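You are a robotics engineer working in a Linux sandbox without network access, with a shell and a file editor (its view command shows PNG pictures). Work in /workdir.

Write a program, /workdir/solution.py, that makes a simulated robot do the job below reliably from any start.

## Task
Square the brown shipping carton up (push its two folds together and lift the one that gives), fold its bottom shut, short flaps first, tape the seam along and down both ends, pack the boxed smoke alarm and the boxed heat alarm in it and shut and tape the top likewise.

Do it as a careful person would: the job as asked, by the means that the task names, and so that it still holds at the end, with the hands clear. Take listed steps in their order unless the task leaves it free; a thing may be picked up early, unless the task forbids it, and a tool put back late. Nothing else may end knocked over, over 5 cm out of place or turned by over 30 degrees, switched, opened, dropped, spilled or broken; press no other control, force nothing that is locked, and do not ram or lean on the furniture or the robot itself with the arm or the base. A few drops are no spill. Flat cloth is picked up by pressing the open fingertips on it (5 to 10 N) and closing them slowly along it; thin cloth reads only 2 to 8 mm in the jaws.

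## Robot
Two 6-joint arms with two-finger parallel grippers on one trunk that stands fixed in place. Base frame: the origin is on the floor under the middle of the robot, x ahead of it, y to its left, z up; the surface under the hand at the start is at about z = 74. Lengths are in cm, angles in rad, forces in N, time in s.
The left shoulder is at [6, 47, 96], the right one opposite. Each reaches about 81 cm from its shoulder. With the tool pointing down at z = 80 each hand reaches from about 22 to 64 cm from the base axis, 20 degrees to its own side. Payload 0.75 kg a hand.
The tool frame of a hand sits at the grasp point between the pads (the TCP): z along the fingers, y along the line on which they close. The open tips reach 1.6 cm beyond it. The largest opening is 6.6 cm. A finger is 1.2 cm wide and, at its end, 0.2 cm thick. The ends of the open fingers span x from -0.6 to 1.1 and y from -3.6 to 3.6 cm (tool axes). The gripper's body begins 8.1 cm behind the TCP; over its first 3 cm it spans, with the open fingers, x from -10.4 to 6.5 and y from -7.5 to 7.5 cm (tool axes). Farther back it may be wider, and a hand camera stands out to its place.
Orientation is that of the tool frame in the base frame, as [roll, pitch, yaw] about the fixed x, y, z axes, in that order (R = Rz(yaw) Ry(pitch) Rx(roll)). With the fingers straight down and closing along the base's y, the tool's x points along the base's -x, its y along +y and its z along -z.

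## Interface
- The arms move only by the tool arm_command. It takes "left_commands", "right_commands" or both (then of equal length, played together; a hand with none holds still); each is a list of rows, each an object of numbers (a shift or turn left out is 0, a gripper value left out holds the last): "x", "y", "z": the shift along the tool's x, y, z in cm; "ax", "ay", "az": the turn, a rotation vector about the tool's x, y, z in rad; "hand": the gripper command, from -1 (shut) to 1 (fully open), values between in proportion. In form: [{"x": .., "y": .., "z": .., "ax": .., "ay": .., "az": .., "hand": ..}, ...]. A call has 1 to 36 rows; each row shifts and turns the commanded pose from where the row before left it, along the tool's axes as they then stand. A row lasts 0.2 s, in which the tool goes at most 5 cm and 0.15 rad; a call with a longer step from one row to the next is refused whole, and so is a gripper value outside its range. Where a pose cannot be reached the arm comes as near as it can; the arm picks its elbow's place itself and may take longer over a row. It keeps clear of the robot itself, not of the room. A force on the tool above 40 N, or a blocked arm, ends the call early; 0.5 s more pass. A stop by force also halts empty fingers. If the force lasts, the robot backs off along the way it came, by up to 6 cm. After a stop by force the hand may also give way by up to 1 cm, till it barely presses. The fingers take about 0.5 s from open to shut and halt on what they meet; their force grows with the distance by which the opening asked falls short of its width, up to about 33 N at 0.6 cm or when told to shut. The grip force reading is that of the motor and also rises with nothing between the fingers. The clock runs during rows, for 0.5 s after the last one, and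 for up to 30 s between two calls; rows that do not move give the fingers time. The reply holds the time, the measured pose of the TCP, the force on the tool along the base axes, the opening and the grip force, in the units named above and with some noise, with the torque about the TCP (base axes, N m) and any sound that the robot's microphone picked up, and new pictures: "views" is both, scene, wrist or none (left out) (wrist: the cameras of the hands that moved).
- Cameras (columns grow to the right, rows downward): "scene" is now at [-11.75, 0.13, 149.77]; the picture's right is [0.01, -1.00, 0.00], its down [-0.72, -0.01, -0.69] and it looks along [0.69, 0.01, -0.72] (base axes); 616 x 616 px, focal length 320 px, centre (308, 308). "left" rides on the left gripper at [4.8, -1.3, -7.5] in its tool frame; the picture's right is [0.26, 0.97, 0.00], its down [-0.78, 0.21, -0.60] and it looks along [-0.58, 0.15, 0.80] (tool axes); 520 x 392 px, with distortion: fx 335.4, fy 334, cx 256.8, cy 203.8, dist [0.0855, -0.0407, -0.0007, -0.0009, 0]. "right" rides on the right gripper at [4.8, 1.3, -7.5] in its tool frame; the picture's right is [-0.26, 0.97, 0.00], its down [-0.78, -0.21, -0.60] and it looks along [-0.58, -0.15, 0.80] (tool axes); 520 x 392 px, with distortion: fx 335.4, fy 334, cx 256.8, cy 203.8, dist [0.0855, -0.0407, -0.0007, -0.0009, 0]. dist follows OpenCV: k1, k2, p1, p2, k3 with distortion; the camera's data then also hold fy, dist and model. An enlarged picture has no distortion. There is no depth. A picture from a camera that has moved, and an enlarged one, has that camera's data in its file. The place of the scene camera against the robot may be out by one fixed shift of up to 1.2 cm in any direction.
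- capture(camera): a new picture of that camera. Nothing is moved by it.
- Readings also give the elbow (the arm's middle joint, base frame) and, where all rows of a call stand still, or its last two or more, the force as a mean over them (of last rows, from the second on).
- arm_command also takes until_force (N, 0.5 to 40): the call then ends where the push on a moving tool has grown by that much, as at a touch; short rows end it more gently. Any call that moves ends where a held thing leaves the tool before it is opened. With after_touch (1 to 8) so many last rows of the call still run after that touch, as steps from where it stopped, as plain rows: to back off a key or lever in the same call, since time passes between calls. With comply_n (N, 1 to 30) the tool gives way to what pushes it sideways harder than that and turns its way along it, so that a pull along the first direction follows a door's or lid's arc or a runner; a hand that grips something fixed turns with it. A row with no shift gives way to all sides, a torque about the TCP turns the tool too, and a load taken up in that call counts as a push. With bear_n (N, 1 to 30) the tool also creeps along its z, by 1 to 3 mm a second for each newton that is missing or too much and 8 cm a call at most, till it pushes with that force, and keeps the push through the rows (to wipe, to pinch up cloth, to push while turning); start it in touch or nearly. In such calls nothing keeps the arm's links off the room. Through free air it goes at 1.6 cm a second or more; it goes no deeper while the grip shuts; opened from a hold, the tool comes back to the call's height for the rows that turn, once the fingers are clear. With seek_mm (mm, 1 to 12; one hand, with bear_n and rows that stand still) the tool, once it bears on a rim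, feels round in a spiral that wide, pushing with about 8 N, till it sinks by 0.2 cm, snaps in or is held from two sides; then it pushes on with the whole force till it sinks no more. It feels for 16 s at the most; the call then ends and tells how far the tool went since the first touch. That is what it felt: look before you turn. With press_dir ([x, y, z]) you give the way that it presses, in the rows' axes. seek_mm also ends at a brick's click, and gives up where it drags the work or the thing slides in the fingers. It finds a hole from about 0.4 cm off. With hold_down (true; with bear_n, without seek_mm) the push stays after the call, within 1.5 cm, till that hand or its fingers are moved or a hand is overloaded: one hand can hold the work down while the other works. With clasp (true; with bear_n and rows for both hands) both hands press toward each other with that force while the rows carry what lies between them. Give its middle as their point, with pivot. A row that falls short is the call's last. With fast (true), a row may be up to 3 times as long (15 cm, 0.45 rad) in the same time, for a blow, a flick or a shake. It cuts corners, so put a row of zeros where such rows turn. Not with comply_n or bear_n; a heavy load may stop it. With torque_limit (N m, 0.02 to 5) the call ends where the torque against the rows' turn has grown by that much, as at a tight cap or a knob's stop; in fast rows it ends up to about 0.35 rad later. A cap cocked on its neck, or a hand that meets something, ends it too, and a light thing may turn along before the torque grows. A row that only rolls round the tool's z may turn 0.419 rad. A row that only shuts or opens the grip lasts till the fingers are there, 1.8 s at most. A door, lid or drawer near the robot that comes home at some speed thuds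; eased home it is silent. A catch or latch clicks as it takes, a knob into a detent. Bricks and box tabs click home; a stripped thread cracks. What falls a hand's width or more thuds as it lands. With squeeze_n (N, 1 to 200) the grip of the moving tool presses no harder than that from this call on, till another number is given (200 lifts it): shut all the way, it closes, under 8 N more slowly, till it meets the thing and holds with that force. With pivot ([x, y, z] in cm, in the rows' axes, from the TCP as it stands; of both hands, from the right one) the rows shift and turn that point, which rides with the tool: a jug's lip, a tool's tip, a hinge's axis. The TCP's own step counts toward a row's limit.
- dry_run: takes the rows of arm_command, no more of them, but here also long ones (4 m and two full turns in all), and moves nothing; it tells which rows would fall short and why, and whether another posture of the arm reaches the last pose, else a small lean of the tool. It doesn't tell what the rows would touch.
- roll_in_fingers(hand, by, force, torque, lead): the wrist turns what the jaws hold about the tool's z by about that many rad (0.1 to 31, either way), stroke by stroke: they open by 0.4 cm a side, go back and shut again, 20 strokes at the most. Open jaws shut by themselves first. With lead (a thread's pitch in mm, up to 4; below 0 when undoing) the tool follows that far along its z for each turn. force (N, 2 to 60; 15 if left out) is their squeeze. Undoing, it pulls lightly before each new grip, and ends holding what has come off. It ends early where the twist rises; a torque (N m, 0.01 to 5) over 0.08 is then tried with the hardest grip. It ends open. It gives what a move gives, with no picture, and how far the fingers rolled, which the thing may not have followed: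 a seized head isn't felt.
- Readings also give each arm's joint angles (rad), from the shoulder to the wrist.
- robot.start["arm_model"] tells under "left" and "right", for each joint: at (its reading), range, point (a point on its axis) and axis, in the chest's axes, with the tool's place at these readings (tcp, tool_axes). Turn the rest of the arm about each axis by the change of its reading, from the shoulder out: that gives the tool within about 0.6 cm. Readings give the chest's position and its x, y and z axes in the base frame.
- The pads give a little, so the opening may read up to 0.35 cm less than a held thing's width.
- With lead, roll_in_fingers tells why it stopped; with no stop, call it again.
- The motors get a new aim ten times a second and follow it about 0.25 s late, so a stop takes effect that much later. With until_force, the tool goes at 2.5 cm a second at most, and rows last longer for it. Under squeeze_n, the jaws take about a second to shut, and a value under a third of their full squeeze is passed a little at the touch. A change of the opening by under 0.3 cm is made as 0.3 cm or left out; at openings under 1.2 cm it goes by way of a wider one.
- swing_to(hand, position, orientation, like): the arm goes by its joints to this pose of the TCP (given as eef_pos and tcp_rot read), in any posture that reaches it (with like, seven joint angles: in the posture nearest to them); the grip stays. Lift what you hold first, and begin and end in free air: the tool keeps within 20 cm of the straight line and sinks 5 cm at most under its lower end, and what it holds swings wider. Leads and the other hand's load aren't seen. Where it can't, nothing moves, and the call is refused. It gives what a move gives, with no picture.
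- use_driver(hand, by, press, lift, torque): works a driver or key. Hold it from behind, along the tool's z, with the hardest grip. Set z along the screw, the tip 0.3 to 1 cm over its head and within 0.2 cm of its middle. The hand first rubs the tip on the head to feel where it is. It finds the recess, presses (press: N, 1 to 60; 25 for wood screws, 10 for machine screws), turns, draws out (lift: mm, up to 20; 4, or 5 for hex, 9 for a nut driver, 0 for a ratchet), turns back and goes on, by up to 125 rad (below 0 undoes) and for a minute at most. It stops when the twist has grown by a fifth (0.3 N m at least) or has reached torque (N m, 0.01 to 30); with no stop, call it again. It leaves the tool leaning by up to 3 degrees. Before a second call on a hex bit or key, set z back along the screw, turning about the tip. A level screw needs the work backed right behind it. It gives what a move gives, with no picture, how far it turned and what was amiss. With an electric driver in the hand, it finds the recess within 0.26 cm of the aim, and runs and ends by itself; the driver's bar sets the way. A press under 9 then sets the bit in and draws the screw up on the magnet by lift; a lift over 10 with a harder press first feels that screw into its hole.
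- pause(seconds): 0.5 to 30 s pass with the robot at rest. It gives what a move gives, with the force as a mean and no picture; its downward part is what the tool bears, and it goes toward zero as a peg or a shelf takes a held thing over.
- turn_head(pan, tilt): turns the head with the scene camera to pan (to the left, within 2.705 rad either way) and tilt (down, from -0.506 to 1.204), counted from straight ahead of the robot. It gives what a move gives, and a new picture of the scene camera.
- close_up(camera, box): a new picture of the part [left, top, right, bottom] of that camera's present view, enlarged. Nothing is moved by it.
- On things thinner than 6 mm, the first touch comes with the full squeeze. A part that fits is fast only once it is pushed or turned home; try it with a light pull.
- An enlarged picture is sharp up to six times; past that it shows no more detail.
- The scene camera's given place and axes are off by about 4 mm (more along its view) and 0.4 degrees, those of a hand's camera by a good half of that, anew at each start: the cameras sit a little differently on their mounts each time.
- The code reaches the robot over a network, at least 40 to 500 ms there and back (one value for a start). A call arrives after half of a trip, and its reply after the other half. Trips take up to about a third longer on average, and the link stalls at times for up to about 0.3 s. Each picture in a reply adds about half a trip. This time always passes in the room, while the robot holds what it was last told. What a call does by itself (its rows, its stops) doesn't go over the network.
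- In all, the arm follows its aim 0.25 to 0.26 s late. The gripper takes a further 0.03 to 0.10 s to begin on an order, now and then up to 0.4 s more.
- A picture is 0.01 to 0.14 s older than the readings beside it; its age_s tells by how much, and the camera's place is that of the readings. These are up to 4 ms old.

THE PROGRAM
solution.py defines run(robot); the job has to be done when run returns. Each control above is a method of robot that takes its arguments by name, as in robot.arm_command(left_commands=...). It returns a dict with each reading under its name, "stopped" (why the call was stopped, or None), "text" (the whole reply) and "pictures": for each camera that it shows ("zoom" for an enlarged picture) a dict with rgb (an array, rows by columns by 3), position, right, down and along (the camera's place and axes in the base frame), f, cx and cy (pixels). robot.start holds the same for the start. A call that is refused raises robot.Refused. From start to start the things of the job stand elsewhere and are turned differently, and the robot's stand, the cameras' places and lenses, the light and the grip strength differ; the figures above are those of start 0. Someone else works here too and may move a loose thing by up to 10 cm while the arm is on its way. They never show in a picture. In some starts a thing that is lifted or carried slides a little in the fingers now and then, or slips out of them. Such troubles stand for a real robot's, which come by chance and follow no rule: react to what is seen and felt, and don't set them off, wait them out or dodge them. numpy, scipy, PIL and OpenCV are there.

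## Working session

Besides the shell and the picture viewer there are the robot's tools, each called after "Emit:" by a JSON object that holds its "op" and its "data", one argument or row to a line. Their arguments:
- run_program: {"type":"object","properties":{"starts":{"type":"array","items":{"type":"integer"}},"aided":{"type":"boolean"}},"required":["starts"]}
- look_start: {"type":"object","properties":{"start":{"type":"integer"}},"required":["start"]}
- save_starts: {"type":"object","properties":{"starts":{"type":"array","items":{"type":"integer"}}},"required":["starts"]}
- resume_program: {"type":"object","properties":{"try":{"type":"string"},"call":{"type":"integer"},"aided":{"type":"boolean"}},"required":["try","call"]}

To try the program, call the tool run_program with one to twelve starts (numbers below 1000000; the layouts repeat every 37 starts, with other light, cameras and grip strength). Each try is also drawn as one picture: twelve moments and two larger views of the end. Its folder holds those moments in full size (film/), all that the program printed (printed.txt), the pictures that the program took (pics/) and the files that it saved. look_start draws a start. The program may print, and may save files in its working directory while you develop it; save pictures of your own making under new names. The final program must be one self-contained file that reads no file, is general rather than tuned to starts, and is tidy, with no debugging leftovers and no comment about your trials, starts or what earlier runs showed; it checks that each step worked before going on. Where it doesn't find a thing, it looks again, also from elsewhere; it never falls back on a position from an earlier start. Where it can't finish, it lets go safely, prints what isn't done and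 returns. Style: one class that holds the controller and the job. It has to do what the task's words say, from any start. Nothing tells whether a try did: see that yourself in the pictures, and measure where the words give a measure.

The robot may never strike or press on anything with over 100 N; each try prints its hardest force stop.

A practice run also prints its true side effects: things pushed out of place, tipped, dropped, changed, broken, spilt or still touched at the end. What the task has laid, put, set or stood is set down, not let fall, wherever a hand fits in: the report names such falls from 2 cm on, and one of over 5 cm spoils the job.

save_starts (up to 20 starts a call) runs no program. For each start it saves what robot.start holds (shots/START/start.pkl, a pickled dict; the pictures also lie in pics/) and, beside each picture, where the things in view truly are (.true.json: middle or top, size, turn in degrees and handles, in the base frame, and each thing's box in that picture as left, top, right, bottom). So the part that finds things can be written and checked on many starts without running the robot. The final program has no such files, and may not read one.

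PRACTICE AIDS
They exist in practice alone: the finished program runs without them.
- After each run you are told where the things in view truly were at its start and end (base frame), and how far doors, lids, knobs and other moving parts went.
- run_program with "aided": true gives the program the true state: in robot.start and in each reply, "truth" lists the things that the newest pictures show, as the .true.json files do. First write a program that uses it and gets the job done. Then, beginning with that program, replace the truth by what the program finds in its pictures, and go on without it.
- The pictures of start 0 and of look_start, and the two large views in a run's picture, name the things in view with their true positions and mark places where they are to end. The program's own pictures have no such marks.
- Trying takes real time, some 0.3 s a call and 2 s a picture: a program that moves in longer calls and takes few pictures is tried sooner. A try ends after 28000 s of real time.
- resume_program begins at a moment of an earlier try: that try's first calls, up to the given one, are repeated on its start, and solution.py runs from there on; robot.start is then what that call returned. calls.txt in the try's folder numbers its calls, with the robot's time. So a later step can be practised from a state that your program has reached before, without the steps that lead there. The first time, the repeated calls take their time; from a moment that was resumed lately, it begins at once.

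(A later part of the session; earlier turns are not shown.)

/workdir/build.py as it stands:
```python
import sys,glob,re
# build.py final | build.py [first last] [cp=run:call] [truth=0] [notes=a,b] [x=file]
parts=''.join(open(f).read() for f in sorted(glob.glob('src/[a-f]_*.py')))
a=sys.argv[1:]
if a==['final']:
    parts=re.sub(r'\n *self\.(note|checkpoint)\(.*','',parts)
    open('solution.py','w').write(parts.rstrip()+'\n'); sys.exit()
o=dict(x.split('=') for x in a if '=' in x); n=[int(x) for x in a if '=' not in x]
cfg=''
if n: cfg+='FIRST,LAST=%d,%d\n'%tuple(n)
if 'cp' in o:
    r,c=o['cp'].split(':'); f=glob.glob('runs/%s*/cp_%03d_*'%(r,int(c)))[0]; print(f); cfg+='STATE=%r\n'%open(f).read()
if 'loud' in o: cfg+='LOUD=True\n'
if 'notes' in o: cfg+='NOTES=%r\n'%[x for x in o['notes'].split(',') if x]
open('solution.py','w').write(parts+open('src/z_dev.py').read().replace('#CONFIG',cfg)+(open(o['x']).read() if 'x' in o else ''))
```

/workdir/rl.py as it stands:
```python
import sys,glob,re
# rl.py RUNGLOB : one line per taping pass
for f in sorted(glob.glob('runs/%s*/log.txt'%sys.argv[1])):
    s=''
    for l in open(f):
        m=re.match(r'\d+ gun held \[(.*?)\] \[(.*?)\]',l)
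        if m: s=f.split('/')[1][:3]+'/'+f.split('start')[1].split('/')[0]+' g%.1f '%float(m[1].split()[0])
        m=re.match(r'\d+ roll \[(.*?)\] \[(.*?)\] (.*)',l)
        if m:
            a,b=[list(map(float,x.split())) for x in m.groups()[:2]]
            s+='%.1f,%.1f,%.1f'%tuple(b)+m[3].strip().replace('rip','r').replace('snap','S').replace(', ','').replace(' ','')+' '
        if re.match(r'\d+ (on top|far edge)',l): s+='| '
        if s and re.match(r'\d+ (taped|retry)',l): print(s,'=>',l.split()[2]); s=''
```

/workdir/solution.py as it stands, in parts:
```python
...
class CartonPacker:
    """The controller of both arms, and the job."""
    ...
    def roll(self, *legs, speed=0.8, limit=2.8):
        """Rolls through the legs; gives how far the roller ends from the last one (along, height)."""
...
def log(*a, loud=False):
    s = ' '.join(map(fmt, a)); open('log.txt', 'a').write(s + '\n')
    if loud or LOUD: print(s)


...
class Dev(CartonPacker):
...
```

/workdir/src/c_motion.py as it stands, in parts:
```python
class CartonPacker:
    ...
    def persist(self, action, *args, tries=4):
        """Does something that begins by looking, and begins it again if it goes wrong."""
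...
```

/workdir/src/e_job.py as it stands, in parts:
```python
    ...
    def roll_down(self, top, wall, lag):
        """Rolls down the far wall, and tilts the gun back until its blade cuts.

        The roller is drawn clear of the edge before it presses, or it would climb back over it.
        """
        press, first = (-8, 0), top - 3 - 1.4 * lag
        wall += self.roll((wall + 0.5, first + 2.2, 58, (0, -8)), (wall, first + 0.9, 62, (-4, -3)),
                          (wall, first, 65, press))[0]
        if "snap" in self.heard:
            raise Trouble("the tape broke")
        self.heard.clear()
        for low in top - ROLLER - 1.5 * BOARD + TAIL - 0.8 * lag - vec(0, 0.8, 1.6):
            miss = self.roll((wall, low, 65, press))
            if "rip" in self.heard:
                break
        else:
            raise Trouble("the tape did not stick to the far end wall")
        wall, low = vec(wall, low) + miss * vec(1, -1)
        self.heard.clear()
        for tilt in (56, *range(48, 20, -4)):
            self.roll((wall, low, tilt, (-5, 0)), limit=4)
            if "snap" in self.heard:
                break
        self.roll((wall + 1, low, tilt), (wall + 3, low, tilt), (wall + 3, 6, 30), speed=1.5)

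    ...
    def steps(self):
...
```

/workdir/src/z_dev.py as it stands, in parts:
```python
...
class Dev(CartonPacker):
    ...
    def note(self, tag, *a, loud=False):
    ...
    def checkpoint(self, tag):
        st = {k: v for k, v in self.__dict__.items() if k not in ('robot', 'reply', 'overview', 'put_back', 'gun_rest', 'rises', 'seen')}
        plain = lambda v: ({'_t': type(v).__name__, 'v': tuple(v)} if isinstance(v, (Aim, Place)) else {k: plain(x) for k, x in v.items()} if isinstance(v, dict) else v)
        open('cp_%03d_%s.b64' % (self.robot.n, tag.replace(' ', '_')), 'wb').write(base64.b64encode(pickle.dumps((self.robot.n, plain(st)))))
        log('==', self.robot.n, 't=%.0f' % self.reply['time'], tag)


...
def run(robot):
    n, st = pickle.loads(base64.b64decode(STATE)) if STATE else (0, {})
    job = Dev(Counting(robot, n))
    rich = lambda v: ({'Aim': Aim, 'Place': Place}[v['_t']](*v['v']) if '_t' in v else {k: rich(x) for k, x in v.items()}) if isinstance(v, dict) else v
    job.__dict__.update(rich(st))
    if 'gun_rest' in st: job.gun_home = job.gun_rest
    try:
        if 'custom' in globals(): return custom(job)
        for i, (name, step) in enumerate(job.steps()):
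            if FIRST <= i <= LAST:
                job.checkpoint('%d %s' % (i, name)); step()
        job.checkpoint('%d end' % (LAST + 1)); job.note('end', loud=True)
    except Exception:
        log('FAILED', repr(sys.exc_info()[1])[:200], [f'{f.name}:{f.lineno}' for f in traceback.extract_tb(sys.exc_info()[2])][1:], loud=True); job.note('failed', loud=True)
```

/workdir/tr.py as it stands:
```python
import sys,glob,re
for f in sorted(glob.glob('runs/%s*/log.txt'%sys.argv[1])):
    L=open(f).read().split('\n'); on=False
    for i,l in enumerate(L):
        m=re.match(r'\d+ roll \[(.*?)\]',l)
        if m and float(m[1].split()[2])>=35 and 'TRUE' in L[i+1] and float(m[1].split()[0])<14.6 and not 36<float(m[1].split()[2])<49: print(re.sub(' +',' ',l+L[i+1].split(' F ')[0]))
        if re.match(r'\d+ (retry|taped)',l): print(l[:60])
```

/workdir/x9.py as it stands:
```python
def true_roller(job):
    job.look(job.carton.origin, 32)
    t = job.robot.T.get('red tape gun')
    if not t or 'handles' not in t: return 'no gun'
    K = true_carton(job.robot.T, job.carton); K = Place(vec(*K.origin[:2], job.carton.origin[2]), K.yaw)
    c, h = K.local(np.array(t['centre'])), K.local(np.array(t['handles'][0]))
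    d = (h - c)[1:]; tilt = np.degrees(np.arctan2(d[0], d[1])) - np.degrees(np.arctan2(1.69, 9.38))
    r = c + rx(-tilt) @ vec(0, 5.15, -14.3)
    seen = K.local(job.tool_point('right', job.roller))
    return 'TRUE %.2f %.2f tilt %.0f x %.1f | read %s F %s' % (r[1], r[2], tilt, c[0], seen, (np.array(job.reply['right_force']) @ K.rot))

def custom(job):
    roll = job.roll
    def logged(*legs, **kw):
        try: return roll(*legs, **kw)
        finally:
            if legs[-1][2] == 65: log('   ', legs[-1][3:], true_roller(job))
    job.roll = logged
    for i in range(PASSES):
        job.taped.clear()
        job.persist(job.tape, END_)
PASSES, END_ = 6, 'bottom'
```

```bash
cd /workdir; python3 rl.py 143 | cut -d'|' -f2-; python3 tr.py 143
```

```text
 0.3,0.3,-0.0rrrrrr 0.2,1.1,-0.7 0.0,1.2,-1.6 | 0.3,-0.1,0.5r 0.5,-0.0,0.7r 0.6,0.1,0.5r 0.6,0.2,0.5 0.5,0.3,0.4 0.6,0.5,0.4S 0.3,0.1,0.1  => 0.64
 0.3,0.5,-0.0rrrrr 0.2,1.1,-0.6 0.1,0.9,-1.1 0.1,1.0,-1.1 | 0.3,-0.2,0.7r 0.5,-0.2,1.1r 0.7,0.1,0.9r 0.6,0.2,0.8 0.7,0.2,0.7 0.7,0.4,0.7S 0.4,-0.1,0.7  => 0.65
 0.4,0.6,-0.0rrrr 0.2,1.4,-0.8 0.1,1.2,-1.5 | 0.4,-0.1,0.5r 0.5,-0.1,0.7r 0.4,-0.0,0.6 0.5,0.2,0.5 0.6,0.2,0.4 0.6,0.4,0.5S 0.3,0.2,0.5  => 0.64
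 0.3,0.7,0.0rrrr 0.1,1.6,-1.0 0.1,1.2,-1.3 | 0.3,-0.2,0.6r 0.6,-0.0,0.8r 0.6,0.0,0.7r 0.7,0.2,0.6 0.7,0.3,0.6 0.8,0.4,0.6S 0.4,0.1,0.5  => 0.64
 0.4,0.8,0.0rrrr -0.1,1.8,-1.4 | 0.4,0.2,0.3r 0.5,-0.1,0.7r 0.6,0.1,0.6 0.7,0.3,0.4 0.6,0.3,0.5 0.6,0.5,0.5S 0.5,0.3,0.2  => 0.63
 0.2,0.8,-0.0rrrrr -0.2,1.8,-1.4 | 0.2,0.1,0.3r 0.2,-0.2,0.8r 0.2,0.1,0.5r 0.2,0.2,0.5 0.2,0.3,0.5 0.3,0.5,0.4S 0.2,0.4,0.5  => 0.63
229 roll [13.3 -1.6 65. ] [ 0.34 -0.09 0.54] rip ((-8, 0),) TRUE 13.51 -0.33 tilt 65 x 0.5 | read [-0.57 13.74 -0.49]
231 roll [13.2 -5. 65. ] [ 0.51 -0.04 0.71] rip ((-8, 0),) TRUE 13.33 -3.50 tilt 66 x 0.6 | read [-0.44 13.66 -3.64]
259 taped 0.64  
300 roll [13.4 -2.3 65. ] [ 0.32 -0.23 0.74] rip ((-8, 0),) TRUE 13.41 -0.62 tilt 66 x 0.7 | read [-0.48 13.78 -0.94]
302 roll [13.2 -5.3 65. ] [ 0.48 -0.23 1.09] rip ((-8, 0),) TRUE 13.39 -3.40 tilt 66 x 0.7 | read [-0.4 13.73 -3.64]
331 taped 0.65  
380 roll [13.3 -1.7 65. ] [ 0.44 -0.05 0.45] rip ((-8, 0),) TRUE 13.37 -0.54 tilt 65 x 0.7 | read [-0.44 13.67 -0.67]
382 roll [13.2 -5. 65. ] [ 0.52 -0.1 0.68] rip ((-8, 0),) TRUE 13.46 -3.84 tilt 65 x 0.9 | read [-0.31 13.65 -3.69]
410 taped 0.64  
453 roll [13.3 -1.9 65. ] [ 0.31 -0.19 0.6 ] rip ((-8, 0),) TRUE 13.55 -0.62 tilt 65 x 0.5 | read [-0.65 13.8 -0.71]
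455 roll [13.1 -5.1 65. ] [ 0.55 -0.03 0.83] rip ((-8, 0),) TRUE 13.36 -3.50 tilt 66 x 0.8 | read [-0.3 13.78 -3.66]
481 taped 0.64  
530 roll [13.1 -2. 65. ] [0.39 0.18 0.27] rip ((-8, 0),) TRUE 13.38 -0.71 tilt 66 x 0.5 | read [-0.5 13.76 -1.1 ]
532 roll [13.2 -5.2 65. ] [ 0.47 -0.06 0.66] rip ((-8, 0),) TRUE 13.50 -3.71 tilt 66 x 0.8 | read [-0.33 13.7 -3.9 ]
560 taped 0.63  
597 roll [13.1 -1.8 65. ] [0.17 0.1 0.34] rip ((-8, 0),) TRUE 13.42 -0.66 tilt 64 x 0.2 | read [-0.87 13.79 -0.87]
599 roll [13.2 -5.1 65. ] [ 0.17 -0.17 0.77] rip ((-8, 0),) TRUE 13.51 -3.64 tilt 65 x 0.5 | read [-0.9 13.72 -3.67]
625 taped 0.63  
```

```bash
cd /workdir; sed -i 's/top - 3 - 1.4 \* lag/top - 3.25 - 1.7 * lag/' src/e_job.py; python3 - <<'E'
s=open('/workdir/x9.py').read()
s=s.replace('''    for i in range(PASSES):
        job.taped.clear()
        job.persist(job.tape, END_)
''','''    for i, (name, step) in enumerate(job.steps()):
        job.checkpoint('%d %s' % (i, name)); step()
    job.note('end', loud=True)
''')
open('/workdir/x10.py','w').write(s)
E
python3 build.py notes=x x=x10.py
```

```text
(no output)
```

Emit:
{"op": "run_program", "data": {
  "starts": [105,106,107,112,113,114],
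  "aided": true
}}

```text
start 105: the program ran to its end; ended at 1 s after 2 calls; force stops 0; side effects: none; picture: runs/144_start105/film.png
truly, at the start (base frame, cm): brown shipping carton middle [39.0, -5.5, 74.2], turned -90.0 degrees; boxed smoke alarm middle [32.1, 23.0, 79.2], turned -50.0 degrees; brown shipping carton inside top [33.3, -5.5, 82.8], turned -90.0 degrees; boxed heat alarm middle [49.2, 20.3, 79.2], turned 155.0 degrees; brown shipping carton back wall middle [39.0, -22.5, 75.2], turned to 178.0 degrees (shut 90.0, open 0.0); brown shipping carton back bottom flap middle [28.4, -22.5, 75.2], turned to 0.0 degrees (shut 90.0, open 0.0); brown shipping carton front bottom flap middle [28.4, -5.5, 74.2], turned to 0.0 degrees (shut 90.0, open 0.0); brown shipping carton left wall middle [39.0, -2.0, 74.9], turned to 2.0 degrees (shut 90.0, open 0.0); brown shipping carton left bottom flap middle [28.8, -2.0, 74.9], turned to 0.0 degrees (shut 90.0, open 0.0); brown shipping carton back top flap middle [49.6, -22.5, 75.2], turned to 0.0 degrees (shut 90.0, open 0.0); brown shipping carton front top flap middle [49.6, -5.5, 74.2], turned to 0.0 degrees (shut 90.0, open 0.0); brown shipping carton left top flap middle [49.2, -2.0, 74.9], turned to 0.0 degrees (shut 90.0, open 0.0)
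truly, at the end (base frame, cm): brown shipping carton middle [39.0, -5.5, 74.2], turned -90.0 degrees; boxed smoke alarm middle [32.1, 23.0, 79.2], turned -50.0 degrees; brown shipping carton inside top [33.3, -5.5, 82.8], turned -90.0 degrees; boxed heat alarm middle [49.2, 20.3, 79.2], turned 155.0 degrees; brown shipping carton back wall middle [39.0, -22.5, 75.2], turned to 178.0 degrees (shut 90.0, open 0.0); brown shipping carton back bottom flap middle [28.4, -22.5, 75.2], turned to 0.0 degrees (shut 90.0, open 0.0); brown shipping carton front bottom flap middle [28.4, -5.5, 74.2], turned to 0.0 degrees (shut 90.0, open 0.0); brown shipping carton left wall middle [39.0, -2.0, 74.9], turned to 2.0 degrees (shut 90.0, open 0.0); brown shipping carton left bottom flap middle [28.8, -2.0, 74.9], turned to 0.0 degrees (shut 90.0, open 0.0); brown shipping carton back top flap middle [49.6, -22.5, 75.2], turned to 0.0 degrees (shut 90.0, open 0.0); brown shipping carton front top flap middle [49.6, -5.5, 74.2], turned to 0.0 degrees (shut 90.0, open 0.0); brown shipping carton left top flap middle [49.2, -2.0, 74.9], turned to 0.0 degrees (shut 90.0, open 0.0)
truly, parts that move: brown shipping carton back wall turns from 90 (shut) to 0 (open) degrees: 178 at the start, 178 to 178 on the way, 178 at the end; brown shipping carton back bottom flap turns from 90 (shut) to 0 (open) degrees: 0 at the start, 0 to 0 on the way, 0 at the end; brown shipping carton front bottom flap turns from 90 (shut) to 0 (open) degrees: 0 at the start, 0 to 0 on the way, 0 at the end; brown shipping carton left wall turns from 90 (shut) to 0 (open) degrees: 2 at the start, 2 to 2 on the way, 2 at the end; brown shipping carton left bottom flap turns from 90 (shut) to 0 (open) degrees: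 0 at the start, 0 to 0 on the way, 0 at the end; brown shipping carton back top flap turns from 90 (shut) to 0 (open) degrees: 0 at the start, 0 to 0 on the way, 0 at the end; brown shipping carton front top flap turns from 90 (shut) to 0 (open) degrees: 0 at the start, 0 to 0 on the way, 0 at the end; brown shipping carton left top flap turns from 90 (shut) to 0 (open) degrees: 0 at the start, 0 to 0 on the way, 0 at the end
FAILED AttributeError("Can't get local object 'custom.<locals>.logged'") ['custom:1882', 'checkpoint:1831']
2 failed  |  [39.  -2.  74.9] [ 39.  -22.5  75.2] wall 2 B 0 - 0 0 T 0 - 0 0

start 106: the program ran to its end; ended at 1 s after 2 calls; force stops 0; side effects: none; picture: runs/144_start106/film.png
truly, at the start (base frame, cm): boxed smoke alarm middle [32.1, 10.6, 79.2], turned -107.0 degrees; brown shipping carton inside top [33.0, -14.2, 82.8], turned -93.0 degrees; boxed heat alarm middle [51.2, 16.9, 79.2], turned 48.0 degrees; brown shipping carton left bottom flap middle [28.6, -10.5, 74.9], turned to 0.0 degrees (shut 90.0, open 0.0); brown shipping carton front bottom flap middle [28.0, -13.9, 74.2], turned to 0.0 degrees (shut 90.0, open 0.0); brown shipping carton left wall middle [38.8, -11.0, 74.9], turned to 2.0 degrees (shut 90.0, open 0.0); brown shipping carton back bottom flap middle [27.2, -30.9, 75.2], turned to 0.0 degrees (shut 90.0, open 0.0); brown shipping carton back wall middle [37.8, -31.4, 75.2], turned to 178.0 degrees (shut 90.0, open 0.0); brown shipping carton left top flap middle [49.1, -11.5, 74.9], turned to 0.0 degrees (shut 90.0, open 0.0); brown shipping carton front top flap middle [49.3, -15.0, 74.2], turned to 0.0 degrees (shut 90.0, open 0.0); brown shipping carton back top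 flap middle [48.4, -32.0, 75.2], turned to 0.0 degrees (shut 90.0, open 0.0)
truly, at the end (base frame, cm): brown shipping carton middle [38.7, -14.5, 74.2], turned -93.0 degrees; boxed smoke alarm middle [32.1, 10.6, 79.2], turned -107.0 degrees; brown shipping carton inside top [33.0, -14.2, 82.8], turned -93.0 degrees; boxed heat alarm middle [51.2, 16.9, 79.2], turned 48.0 degrees; brown shipping carton left bottom flap middle [28.6, -10.5, 74.9], turned to 0.0 degrees (shut 90.0, open 0.0); brown shipping carton front bottom flap middle [28.0, -13.9, 74.2], turned to 0.0 degrees (shut 90.0, open 0.0); brown shipping carton left wall middle [38.8, -11.0, 74.9], turned to 2.0 degrees (shut 90.0, open 0.0); brown shipping carton back bottom flap middle [27.2, -30.9, 75.2], turned to 0.0 degrees (shut 90.0, open 0.0); brown shipping carton back wall middle [37.8, -31.4, 75.2], turned to 178.0 degrees (shut 90.0, open 0.0); brown shipping carton left top flap middle [49.1, -11.5, 74.9], turned to 0.0 degrees (shut 90.0, open 0.0); brown shipping carton front top flap middle [49.3, -15.0, 74.2], turned to 0.0 degrees (shut 90.0, open 0.0); brown shipping carton back top flap middle [48.4, -32.0, 75.2], turned to 0.0 degrees (shut 90.0, open 0.0)
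truly, parts that move: brown shipping carton left bottom flap turns from 90 (shut) to 0 (open) degrees: 0 at the start, 0 to 0 on the way, 0 at the end; brown shipping carton front bottom flap turns from 90 (shut) to 0 (open) degrees: 0 at the start, 0 to 0 on the way, 0 at the end; brown shipping carton left wall turns from 90 (shut) to 0 (open) degrees: 2 at the start, 2 to 2 on the way, 2 at the end; brown shipping carton back bottom flap turns from 90 (shut) to 0 (open) degrees: 0 at the start, 0 to 0 on the way, 0 at the end; brown shipping carton back wall turns from 90 (shut) to 0 (open) degrees: 178 at the start, 178 to 178 on the way, 178 at the end; brown shipping carton left top flap turns from 90 (shut) to 0 (open) degrees: 0 at the start, 0 to 0 on the way, 0 at the end; brown shipping carton front top flap turns from 90 (shut) to 0 (open) degrees: 0 at the start, 0 to 0 on the way, 0 at the end; brown shipping carton back top flap turns from 90 (shut) to 0 (open) degrees: 0 at the start, 0 to 0 on the way, 0 at the end
FAILED AttributeError("Can't get local object 'custom.<locals>.logged'") ['custom:1882', 'checkpoint:1831']
2 failed  |  [ 38.8 -11.   74.9] [ 37.8 -31.4  75.2] wall 2 B 0 - 0 0 T 0 - 0 0

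start 107: the program ran to its end; ended at 1 s after 2 calls; force stops 0; side effects: none; picture: runs/144_start107/film.png
truly, at the start (base frame, cm): brown shipping carton middle [39.0, -10.5, 74.2], turned -90.0 degrees; boxed smoke alarm middle [56.2, 16.9, 79.2], turned 121.0 degrees; brown shipping carton inside top [33.3, -10.5, 82.8], turned -90.0 degrees; boxed heat alarm middle [31.6, 8.6, 79.2], turned -69.0 degrees; brown shipping carton left bottom flap middle [28.8, -7.0, 74.9], turned to 0.0 degrees (shut 90.0, open 0.0); brown shipping carton front bottom flap middle [28.4, -10.5, 74.2], turned to 0.0 degrees (shut 90.0, open 0.0); brown shipping carton left wall middle [39.0, -7.0, 74.9], turned to 2.0 degrees (shut 90.0, open 0.0); brown shipping carton back bottom flap middle [28.4, -27.5, 75.2], turned to 0.0 degrees (shut 90.0, open 0.0); brown shipping carton back wall middle [39.0, -27.5, 75.2], turned to 178.0 degrees (shut 90.0, open 0.0); brown shipping carton left top flap middle [49.2, -7.0, 74.9], turned to 0.0 degrees (shut 90.0, open 0.0); brown shipping carton front top flap middle [49.6, -10.5, 74.2], turned to 0.0 degrees (shut 90.0, open 0.0); brown shipping carton back top flap middle [49.6, -27.5, 75.2], turned to 0.0 degrees (shut 90.0, open 0.0)
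truly, at the end (base frame, cm): brown shipping carton middle [39.0, -10.5, 74.2], turned -90.0 degrees; boxed smoke alarm middle [56.2, 16.9, 79.2], turned 121.0 degrees; brown shipping carton inside top [33.3, -10.5, 82.8], turned -90.0 degrees; boxed heat alarm middle [31.6, 8.6, 79.2], turned -69.0 degrees; brown shipping carton left bottom flap middle [28.8, -7.0, 74.9], turned to 0.0 degrees (shut 90.0, open 0.0); brown shipping carton front bottom flap middle [28.4, -10.5, 74.2], turned to 0.0 degrees (shut 90.0, open 0.0); brown shipping carton left wall middle [39.0, -7.0, 74.9], turned to 2.0 degrees (shut 90.0, open 0.0); brown shipping carton back bottom flap middle [28.4, -27.5, 75.2], turned to 0.0 degrees (shut 90.0, open 0.0); brown shipping carton back wall middle [39.0, -27.5, 75.2], turned to 178.0 degrees (shut 90.0, open 0.0); brown shipping carton left top flap middle [49.2, -7.0, 74.9], turned to 0.0 degrees (shut 90.0, open 0.0); brown shipping carton front top flap middle [49.6, -10.5, 74.2], turned to 0.0 degrees (shut 90.0, open 0.0); brown shipping carton back top flap middle [49.6, -27.5, 75.2], turned to 0.0 degrees (shut 90.0, open 0.0)
truly, parts that move: brown shipping carton left bottom flap turns from 90 (shut) to 0 (open) degrees: 0 at the start, 0 to 0 on the way, 0 at the end; brown shipping carton front bottom flap turns from 90 (shut) to 0 (open) degrees: 0 at the start, 0 to 0 on the way, 0 at the end; brown shipping carton left wall turns from 90 (shut) to 0 (open) degrees: 2 at the start, 2 to 2 on the way, 2 at the end; brown shipping carton back bottom flap turns from 90 (shut) to 0 (open) degrees: 0 at the start, 0 to 0 on the way, 0 at the end; brown shipping carton back wall turns from 90 (shut) to 0 (open) degrees: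 178 at the start, 178 to 178 on the way, 178 at the end; brown shipping carton left top flap turns from 90 (shut) to 0 (open) degrees: 0 at the start, 0 to 0 on the way, 0 at the end; brown shipping carton front top flap turns from 90 (shut) to 0 (open) degrees: 0 at the start, 0 to 0 on the way, 0 at the end; brown shipping carton back top flap turns from 90 (shut) to 0 (open) degrees: 0 at the start, 0 to 0 on the way, 0 at the end
FAILED AttributeError("Can't get local object 'custom.<locals>.logged'") ['custom:1882', 'checkpoint:1831']
2 failed  |  [39.  -7.  74.9] [ 39.  -27.5  75.2] wall 2 B 0 - 0 0 T 0 - 0 0

start 112: the program ran to its end; ended at 1 s after 2 calls; force stops 0; side effects: none; picture: runs/144_start112/film.png
truly, at the start (base frame, cm): brown shipping carton middle [47.3, -5.0, 74.2], turned -95.0 degrees; boxed smoke alarm middle [50.3, 18.6, 79.2], turned -113.0 degrees; brown shipping carton inside top [41.6, -4.5, 82.8], turned -95.0 degrees; boxed heat alarm middle [39.4, 30.4, 79.2], turned -177.0 degrees; brown shipping carton left bottom flap middle [37.4, -0.6, 74.9], turned to 0.0 degrees (shut 90.0, open 0.0); brown shipping carton front bottom flap middle [36.7, -4.1, 74.2], turned to 0.0 degrees (shut 90.0, open 0.0); brown shipping carton back bottom flap middle [35.2, -21.0, 75.2], turned to 0.0 degrees (shut 90.0, open 0.0); brown shipping carton left wall middle [47.6, -1.5, 74.9], turned to 2.0 degrees (shut 90.0, open 0.0); brown shipping carton back wall middle [45.8, -21.9, 75.2], turned to 178.0 degrees (shut 90.0, open 0.0); brown shipping carton left top flap middle [57.8, -2.4, 74.9], turned to 0.0 degrees (shut 90.0, open 0.0); brown shipping carton front top flap middle [57.9, -6.0, 74.2], turned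 to 0.0 degrees (shut 90.0, open 0.0)
truly, at the end (base frame, cm): brown shipping carton middle [47.3, -5.0, 74.2], turned -95.0 degrees; boxed smoke alarm middle [50.3, 18.6, 79.2], turned -113.0 degrees; brown shipping carton inside top [41.6, -4.5, 82.8], turned -95.0 degrees; boxed heat alarm middle [39.4, 30.4, 79.2], turned -177.0 degrees; brown shipping carton left bottom flap middle [37.4, -0.6, 74.9], turned to 0.0 degrees (shut 90.0, open 0.0); brown shipping carton front bottom flap middle [36.7, -4.1, 74.2], turned to 0.0 degrees (shut 90.0, open 0.0); brown shipping carton back bottom flap middle [35.2, -21.0, 75.2], turned to 0.0 degrees (shut 90.0, open 0.0); brown shipping carton left wall middle [47.6, -1.5, 74.9], turned to 2.0 degrees (shut 90.0, open 0.0); brown shipping carton right bottom flap middle [35.3, -24.5, 74.5], turned to -0.0 degrees (shut 90.0, open 0.0); brown shipping carton back wall middle [45.8, -21.9, 75.2], turned to 178.0 degrees (shut 90.0, open 0.0); brown shipping carton left top flap middle [57.8, -2.4, 74.9], turned to 0.0 degrees (shut 90.0, open 0.0); brown shipping carton front top flap middle [57.9, -6.0, 74.2], turned to 0.0 degrees (shut 90.0, open 0.0)
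truly, parts that move: brown shipping carton left bottom flap turns from 90 (shut) to 0 (open) degrees: 0 at the start, 0 to 0 on the way, 0 at the end; brown shipping carton front bottom flap turns from 90 (shut) to 0 (open) degrees: 0 at the start, 0 to 0 on the way, 0 at the end; brown shipping carton back bottom flap turns from 90 (shut) to 0 (open) degrees: 0 at the start, 0 to 0 on the way, 0 at the end; brown shipping carton left wall turns from 90 (shut) to 0 (open) degrees: 2 at the start, 2 to 2 on the way, 2 at the end; brown shipping carton back wall turns from 90 (shut) to 0 (open) degrees: 178 at the start, 178 to 178 on the way, 178 at the end; brown shipping carton left top flap turns from 90 (shut) to 0 (open) degrees: 0 at the start, 0 to 0 on the way, 0 at the end; brown shipping carton front top flap turns from 90 (shut) to 0 (open) degrees: 0 at the start, 0 to 0 on the way, 0 at the end; brown shipping carton right bottom flap turns from 90 (shut) to 0 (open) degrees: -0 at the start, -0 to -0 on the way, -0 at the end
FAILED AttributeError("Can't get local object 'custom.<locals>.logged'") ['custom:1882', 'checkpoint:1831']
2 failed  |  [47.6 -1.5 74.9] [ 45.8 -21.9  75.2] wall 2 B 0 -0 0 0 T 0 - 0 -

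start 113: the program ran to its end; ended at 1 s after 2 calls; force stops 0; side effects: none; picture: runs/144_start113/film.png
truly, at the start (base frame, cm): brown shipping carton middle [41.0, -12.8, 74.2], turned -94.0 degrees; boxed smoke alarm middle [37.1, 12.1, 79.2], turned 104.0 degrees; brown shipping carton inside top [35.3, -12.4, 82.8], turned -94.0 degrees; boxed heat alarm middle [48.4, 7.0, 79.2], turned 112.0 degrees; brown shipping carton left bottom flap middle [31.0, -8.6, 74.9], turned to 0.0 degrees (shut 90.0, open 0.0); brown shipping carton front bottom flap middle [30.4, -12.1, 74.2], turned to 0.0 degrees (shut 90.0, open 0.0); brown shipping carton left wall middle [41.2, -9.3, 74.9], turned to 2.0 degrees (shut 90.0, open 0.0); brown shipping carton back bottom flap middle [29.1, -29.0, 75.2], turned to 0.0 degrees (shut 90.0, open 0.0); brown shipping carton back wall middle [39.7, -29.8, 75.2], turned to 178.0 degrees (shut 90.0, open 0.0); brown shipping carton left top flap middle [51.5, -10.1, 74.9], turned to 0.0 degrees (shut 90.0, open 0.0); brown shipping carton front top flap middle [51.6, -13.6, 74.2], turned to 0.0 degrees (shut 90.0, open 0.0); brown shipping carton back top flap middle [50.3, -30.6, 75.2], turned to 0.0 degrees (shut 90.0, open 0.0)
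truly, at the end (base frame, cm): brown shipping carton middle [41.0, -12.8, 74.2], turned -94.0 degrees; boxed smoke alarm middle [37.1, 12.1, 79.2], turned 104.0 degrees; brown shipping carton inside top [35.3, -12.4, 82.8], turned -94.0 degrees; boxed heat alarm middle [48.4, 7.0, 79.2], turned 112.0 degrees; brown shipping carton left bottom flap middle [31.0, -8.6, 74.9], turned to 0.0 degrees (shut 90.0, open 0.0); brown shipping carton front bottom flap middle [30.4, -12.1, 74.2], turned to 0.0 degrees (shut 90.0, open 0.0); brown shipping carton left wall middle [41.2, -9.3, 74.9], turned to 2.0 degrees (shut 90.0, open 0.0); brown shipping carton back bottom flap middle [29.1, -29.0, 75.2], turned to 0.0 degrees (shut 90.0, open 0.0); brown shipping carton back wall middle [39.7, -29.8, 75.2], turned to 178.0 degrees (shut 90.0, open 0.0); brown shipping carton right bottom flap middle [29.3, -32.5, 74.5], turned to -0.0 degrees (shut 90.0, open 0.0); brown shipping carton left top flap middle [51.5, -10.1, 74.9], turned to 0.0 degrees (shut 90.0, open 0.0); brown shipping carton front top flap middle [51.6, -13.6, 74.2], turned to 0.0 degrees (shut 90.0, open 0.0); brown shipping carton back top flap middle [50.3, -30.6, 75.2], turned to 0.0 degrees (shut 90.0, open 0.0)
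truly, parts that move: brown shipping carton left bottom flap turns from 90 (shut) to 0 (open) degrees: 0 at the start, 0 to 0 on the way, 0 at the end; brown shipping carton front bottom flap turns from 90 (shut) to 0 (open) degrees: 0 at the start, 0 to 0 on the way, 0 at the end; brown shipping carton left wall turns from 90 (shut) to 0 (open) degrees: 2 at the start, 2 to 2 on the way, 2 at the end; brown shipping carton back bottom flap turns from 90 (shut) to 0 (open) degrees: 0 at the start, 0 to 0 on the way, 0 at the end; brown shipping carton back wall turns from 90 (shut) to 0 (open) degrees: 178 at the start, 178 to 178 on the way, 178 at the end; brown shipping carton left top flap turns from 90 (shut) to 0 (open) degrees: 0 at the start, 0 to 0 on the way, 0 at the end; brown shipping carton front top flap turns from 90 (shut) to 0 (open) degrees: 0 at the start, 0 to 0 on the way, 0 at the end; brown shipping carton back top flap turns from 90 (shut) to 0 (open) degrees: 0 at the start, 0 to 0 on the way, 0 at the end
FAILED AttributeError("Can't get local object 'custom.<locals>.logged'") ['custom:1882', 'checkpoint:1831']
2 failed  |  [41.2 -9.3 74.9] [ 39.7 -29.8  75.2] wall 2 B 0 -0 0 0 T 0 - 0 0

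start 114: the program ran to its end; ended at 1 s after 2 calls; force stops 0; side effects: none; picture: runs/144_start114/film.png
truly, at the start (base frame, cm): brown shipping carton middle [39.5, -11.6, 74.2], turned -80.0 degrees; boxed smoke alarm middle [28.8, 9.6, 79.2], turned -124.0 degrees; brown shipping carton inside top [33.9, -12.7, 82.8], turned -80.0 degrees; boxed heat alarm middle [42.1, 13.9, 79.2], turned -58.0 degrees; brown shipping carton left wall middle [38.9, -8.2, 74.9], turned to 2.0 degrees (shut 90.0, open 0.0); brown shipping carton left bottom flap middle [28.8, -10.0, 74.9], turned to 0.0 degrees (shut 90.0, open 0.0); brown shipping carton left top flap middle [49.0, -6.3, 74.9], turned to 0.0 degrees (shut 90.0, open 0.0); brown shipping carton front bottom flap middle [29.1, -13.6, 74.2], turned to 0.0 degrees (shut 90.0, open 0.0); brown shipping carton front top flap middle [50.0, -9.7, 74.2], turned to 0.0 degrees (shut 90.0, open 0.0); brown shipping carton back bottom flap middle [32.2, -30.3, 75.2], turned to 0.0 degrees (shut 90.0, open 0.0); brown shipping carton back wall middle [42.6, -28.3, 75.2], turned to 178.0 degrees (shut 90.0, open 0.0); carton leaflet middle [69.8, -7.0, 87.3], turned -77.0 degrees; brown shipping carton back top flap middle [53.1, -26.4, 75.2], turned to 0.0 degrees (shut 90.0, open 0.0)
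truly, at the end (base frame, cm): brown shipping carton middle [39.5, -11.6, 74.2], turned -80.0 degrees; boxed smoke alarm middle [28.8, 9.6, 79.2], turned -124.0 degrees; brown shipping carton inside top [33.9, -12.7, 82.8], turned -80.0 degrees; boxed heat alarm middle [42.1, 13.9, 79.2], turned -58.0 degrees; brown shipping carton left wall middle [38.9, -8.2, 74.9], turned to 2.0 degrees (shut 90.0, open 0.0); brown shipping carton left bottom flap middle [28.8, -10.0, 74.9], turned to 0.0 degrees (shut 90.0, open 0.0); brown shipping carton left top flap middle [49.0, -6.3, 74.9], turned to 0.0 degrees (shut 90.0, open 0.0); brown shipping carton front bottom flap middle [29.1, -13.6, 74.2], turned to 0.0 degrees (shut 90.0, open 0.0); brown shipping carton front top flap middle [50.0, -9.7, 74.2], turned to 0.0 degrees (shut 90.0, open 0.0); brown shipping carton back bottom flap middle [32.2, -30.3, 75.2], turned to 0.0 degrees (shut 90.0, open 0.0); brown shipping carton back wall middle [42.6, -28.3, 75.2], turned to 178.0 degrees (shut 90.0, open 0.0); carton leaflet middle [69.8, -7.0, 87.3], turned -77.0 degrees; brown shipping carton back top flap middle [53.1, -26.4, 75.2], turned to 0.0 degrees (shut 90.0, open 0.0)
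truly, parts that move: brown shipping carton left wall turns from 90 (shut) to 0 (open) degrees: 2 at the start, 2 to 2 on the way, 2 at the end; brown shipping carton left bottom flap turns from 90 (shut) to 0 (open) degrees: 0 at the start, 0 to 0 on the way, 0 at the end; brown shipping carton left top flap turns from 90 (shut) to 0 (open) degrees: 0 at the start, 0 to 0 on the way, 0 at the end; brown shipping carton front bottom flap turns from 90 (shut) to 0 (open) degrees: 0 at the start, 0 to 0 on the way, 0 at the end; brown shipping carton front top flap turns from 90 (shut) to 0 (open) degrees: 0 at the start, 0 to 0 on the way, 0 at the end; brown shipping carton back bottom flap turns from 90 (shut) to 0 (open) degrees: 0 at the start, 0 to 0 on the way, 0 at the end; brown shipping carton back wall turns from 90 (shut) to 0 (open) degrees: 178 at the start, 178 to 178 on the way, 178 at the end; brown shipping carton back top flap turns from 90 (shut) to 0 (open) degrees: 0 at the start, 0 to 0 on the way, 0 at the end
FAILED AttributeError("Can't get local object 'custom.<locals>.logged'") ['custom:1882', 'checkpoint:1831']
2 failed  |  [38.9 -8.2 74.9] [ 42.6 -28.3  75.2] wall 2 B 0 - 0 0 T 0 - 0 0
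```

```bash
cd /workdir; python3 rl.py 144 | sed -E 's/ g.*\|(.*\|)/ \1/'; python3 tr.py 144 | cut -c1-100
```

```text
(no output)
```

```bash
cd /workdir; python3 - <<'E'
s=open('/workdir/x9.py').read().split('def custom')[0]+'''
def logged_roll(job, *legs, **kw):
    try: return CartonPacker.roll(job, *legs, **kw)
    finally:
        if legs[-1][2] == 65: log('   ', legs[-1][3:], true_roller(job))
Dev.roll = logged_roll
'''
open('/workdir/x10.py','w').write(s)
E
python3 build.py notes=x x=x10.py; tail -8 solution.py
```

```text
    return 'TRUE %.2f %.2f tilt %.0f x %.1f | read %s F %s' % (r[1], r[2], tilt, c[0], seen, (np.array(job.reply['right_force']) @ K.rot))


def logged_roll(job, *legs, **kw):
    try: return CartonPacker.roll(job, *legs, **kw)
    finally:
        if legs[-1][2] == 65: log('   ', legs[-1][3:], true_roller(job))
Dev.roll = logged_roll
```

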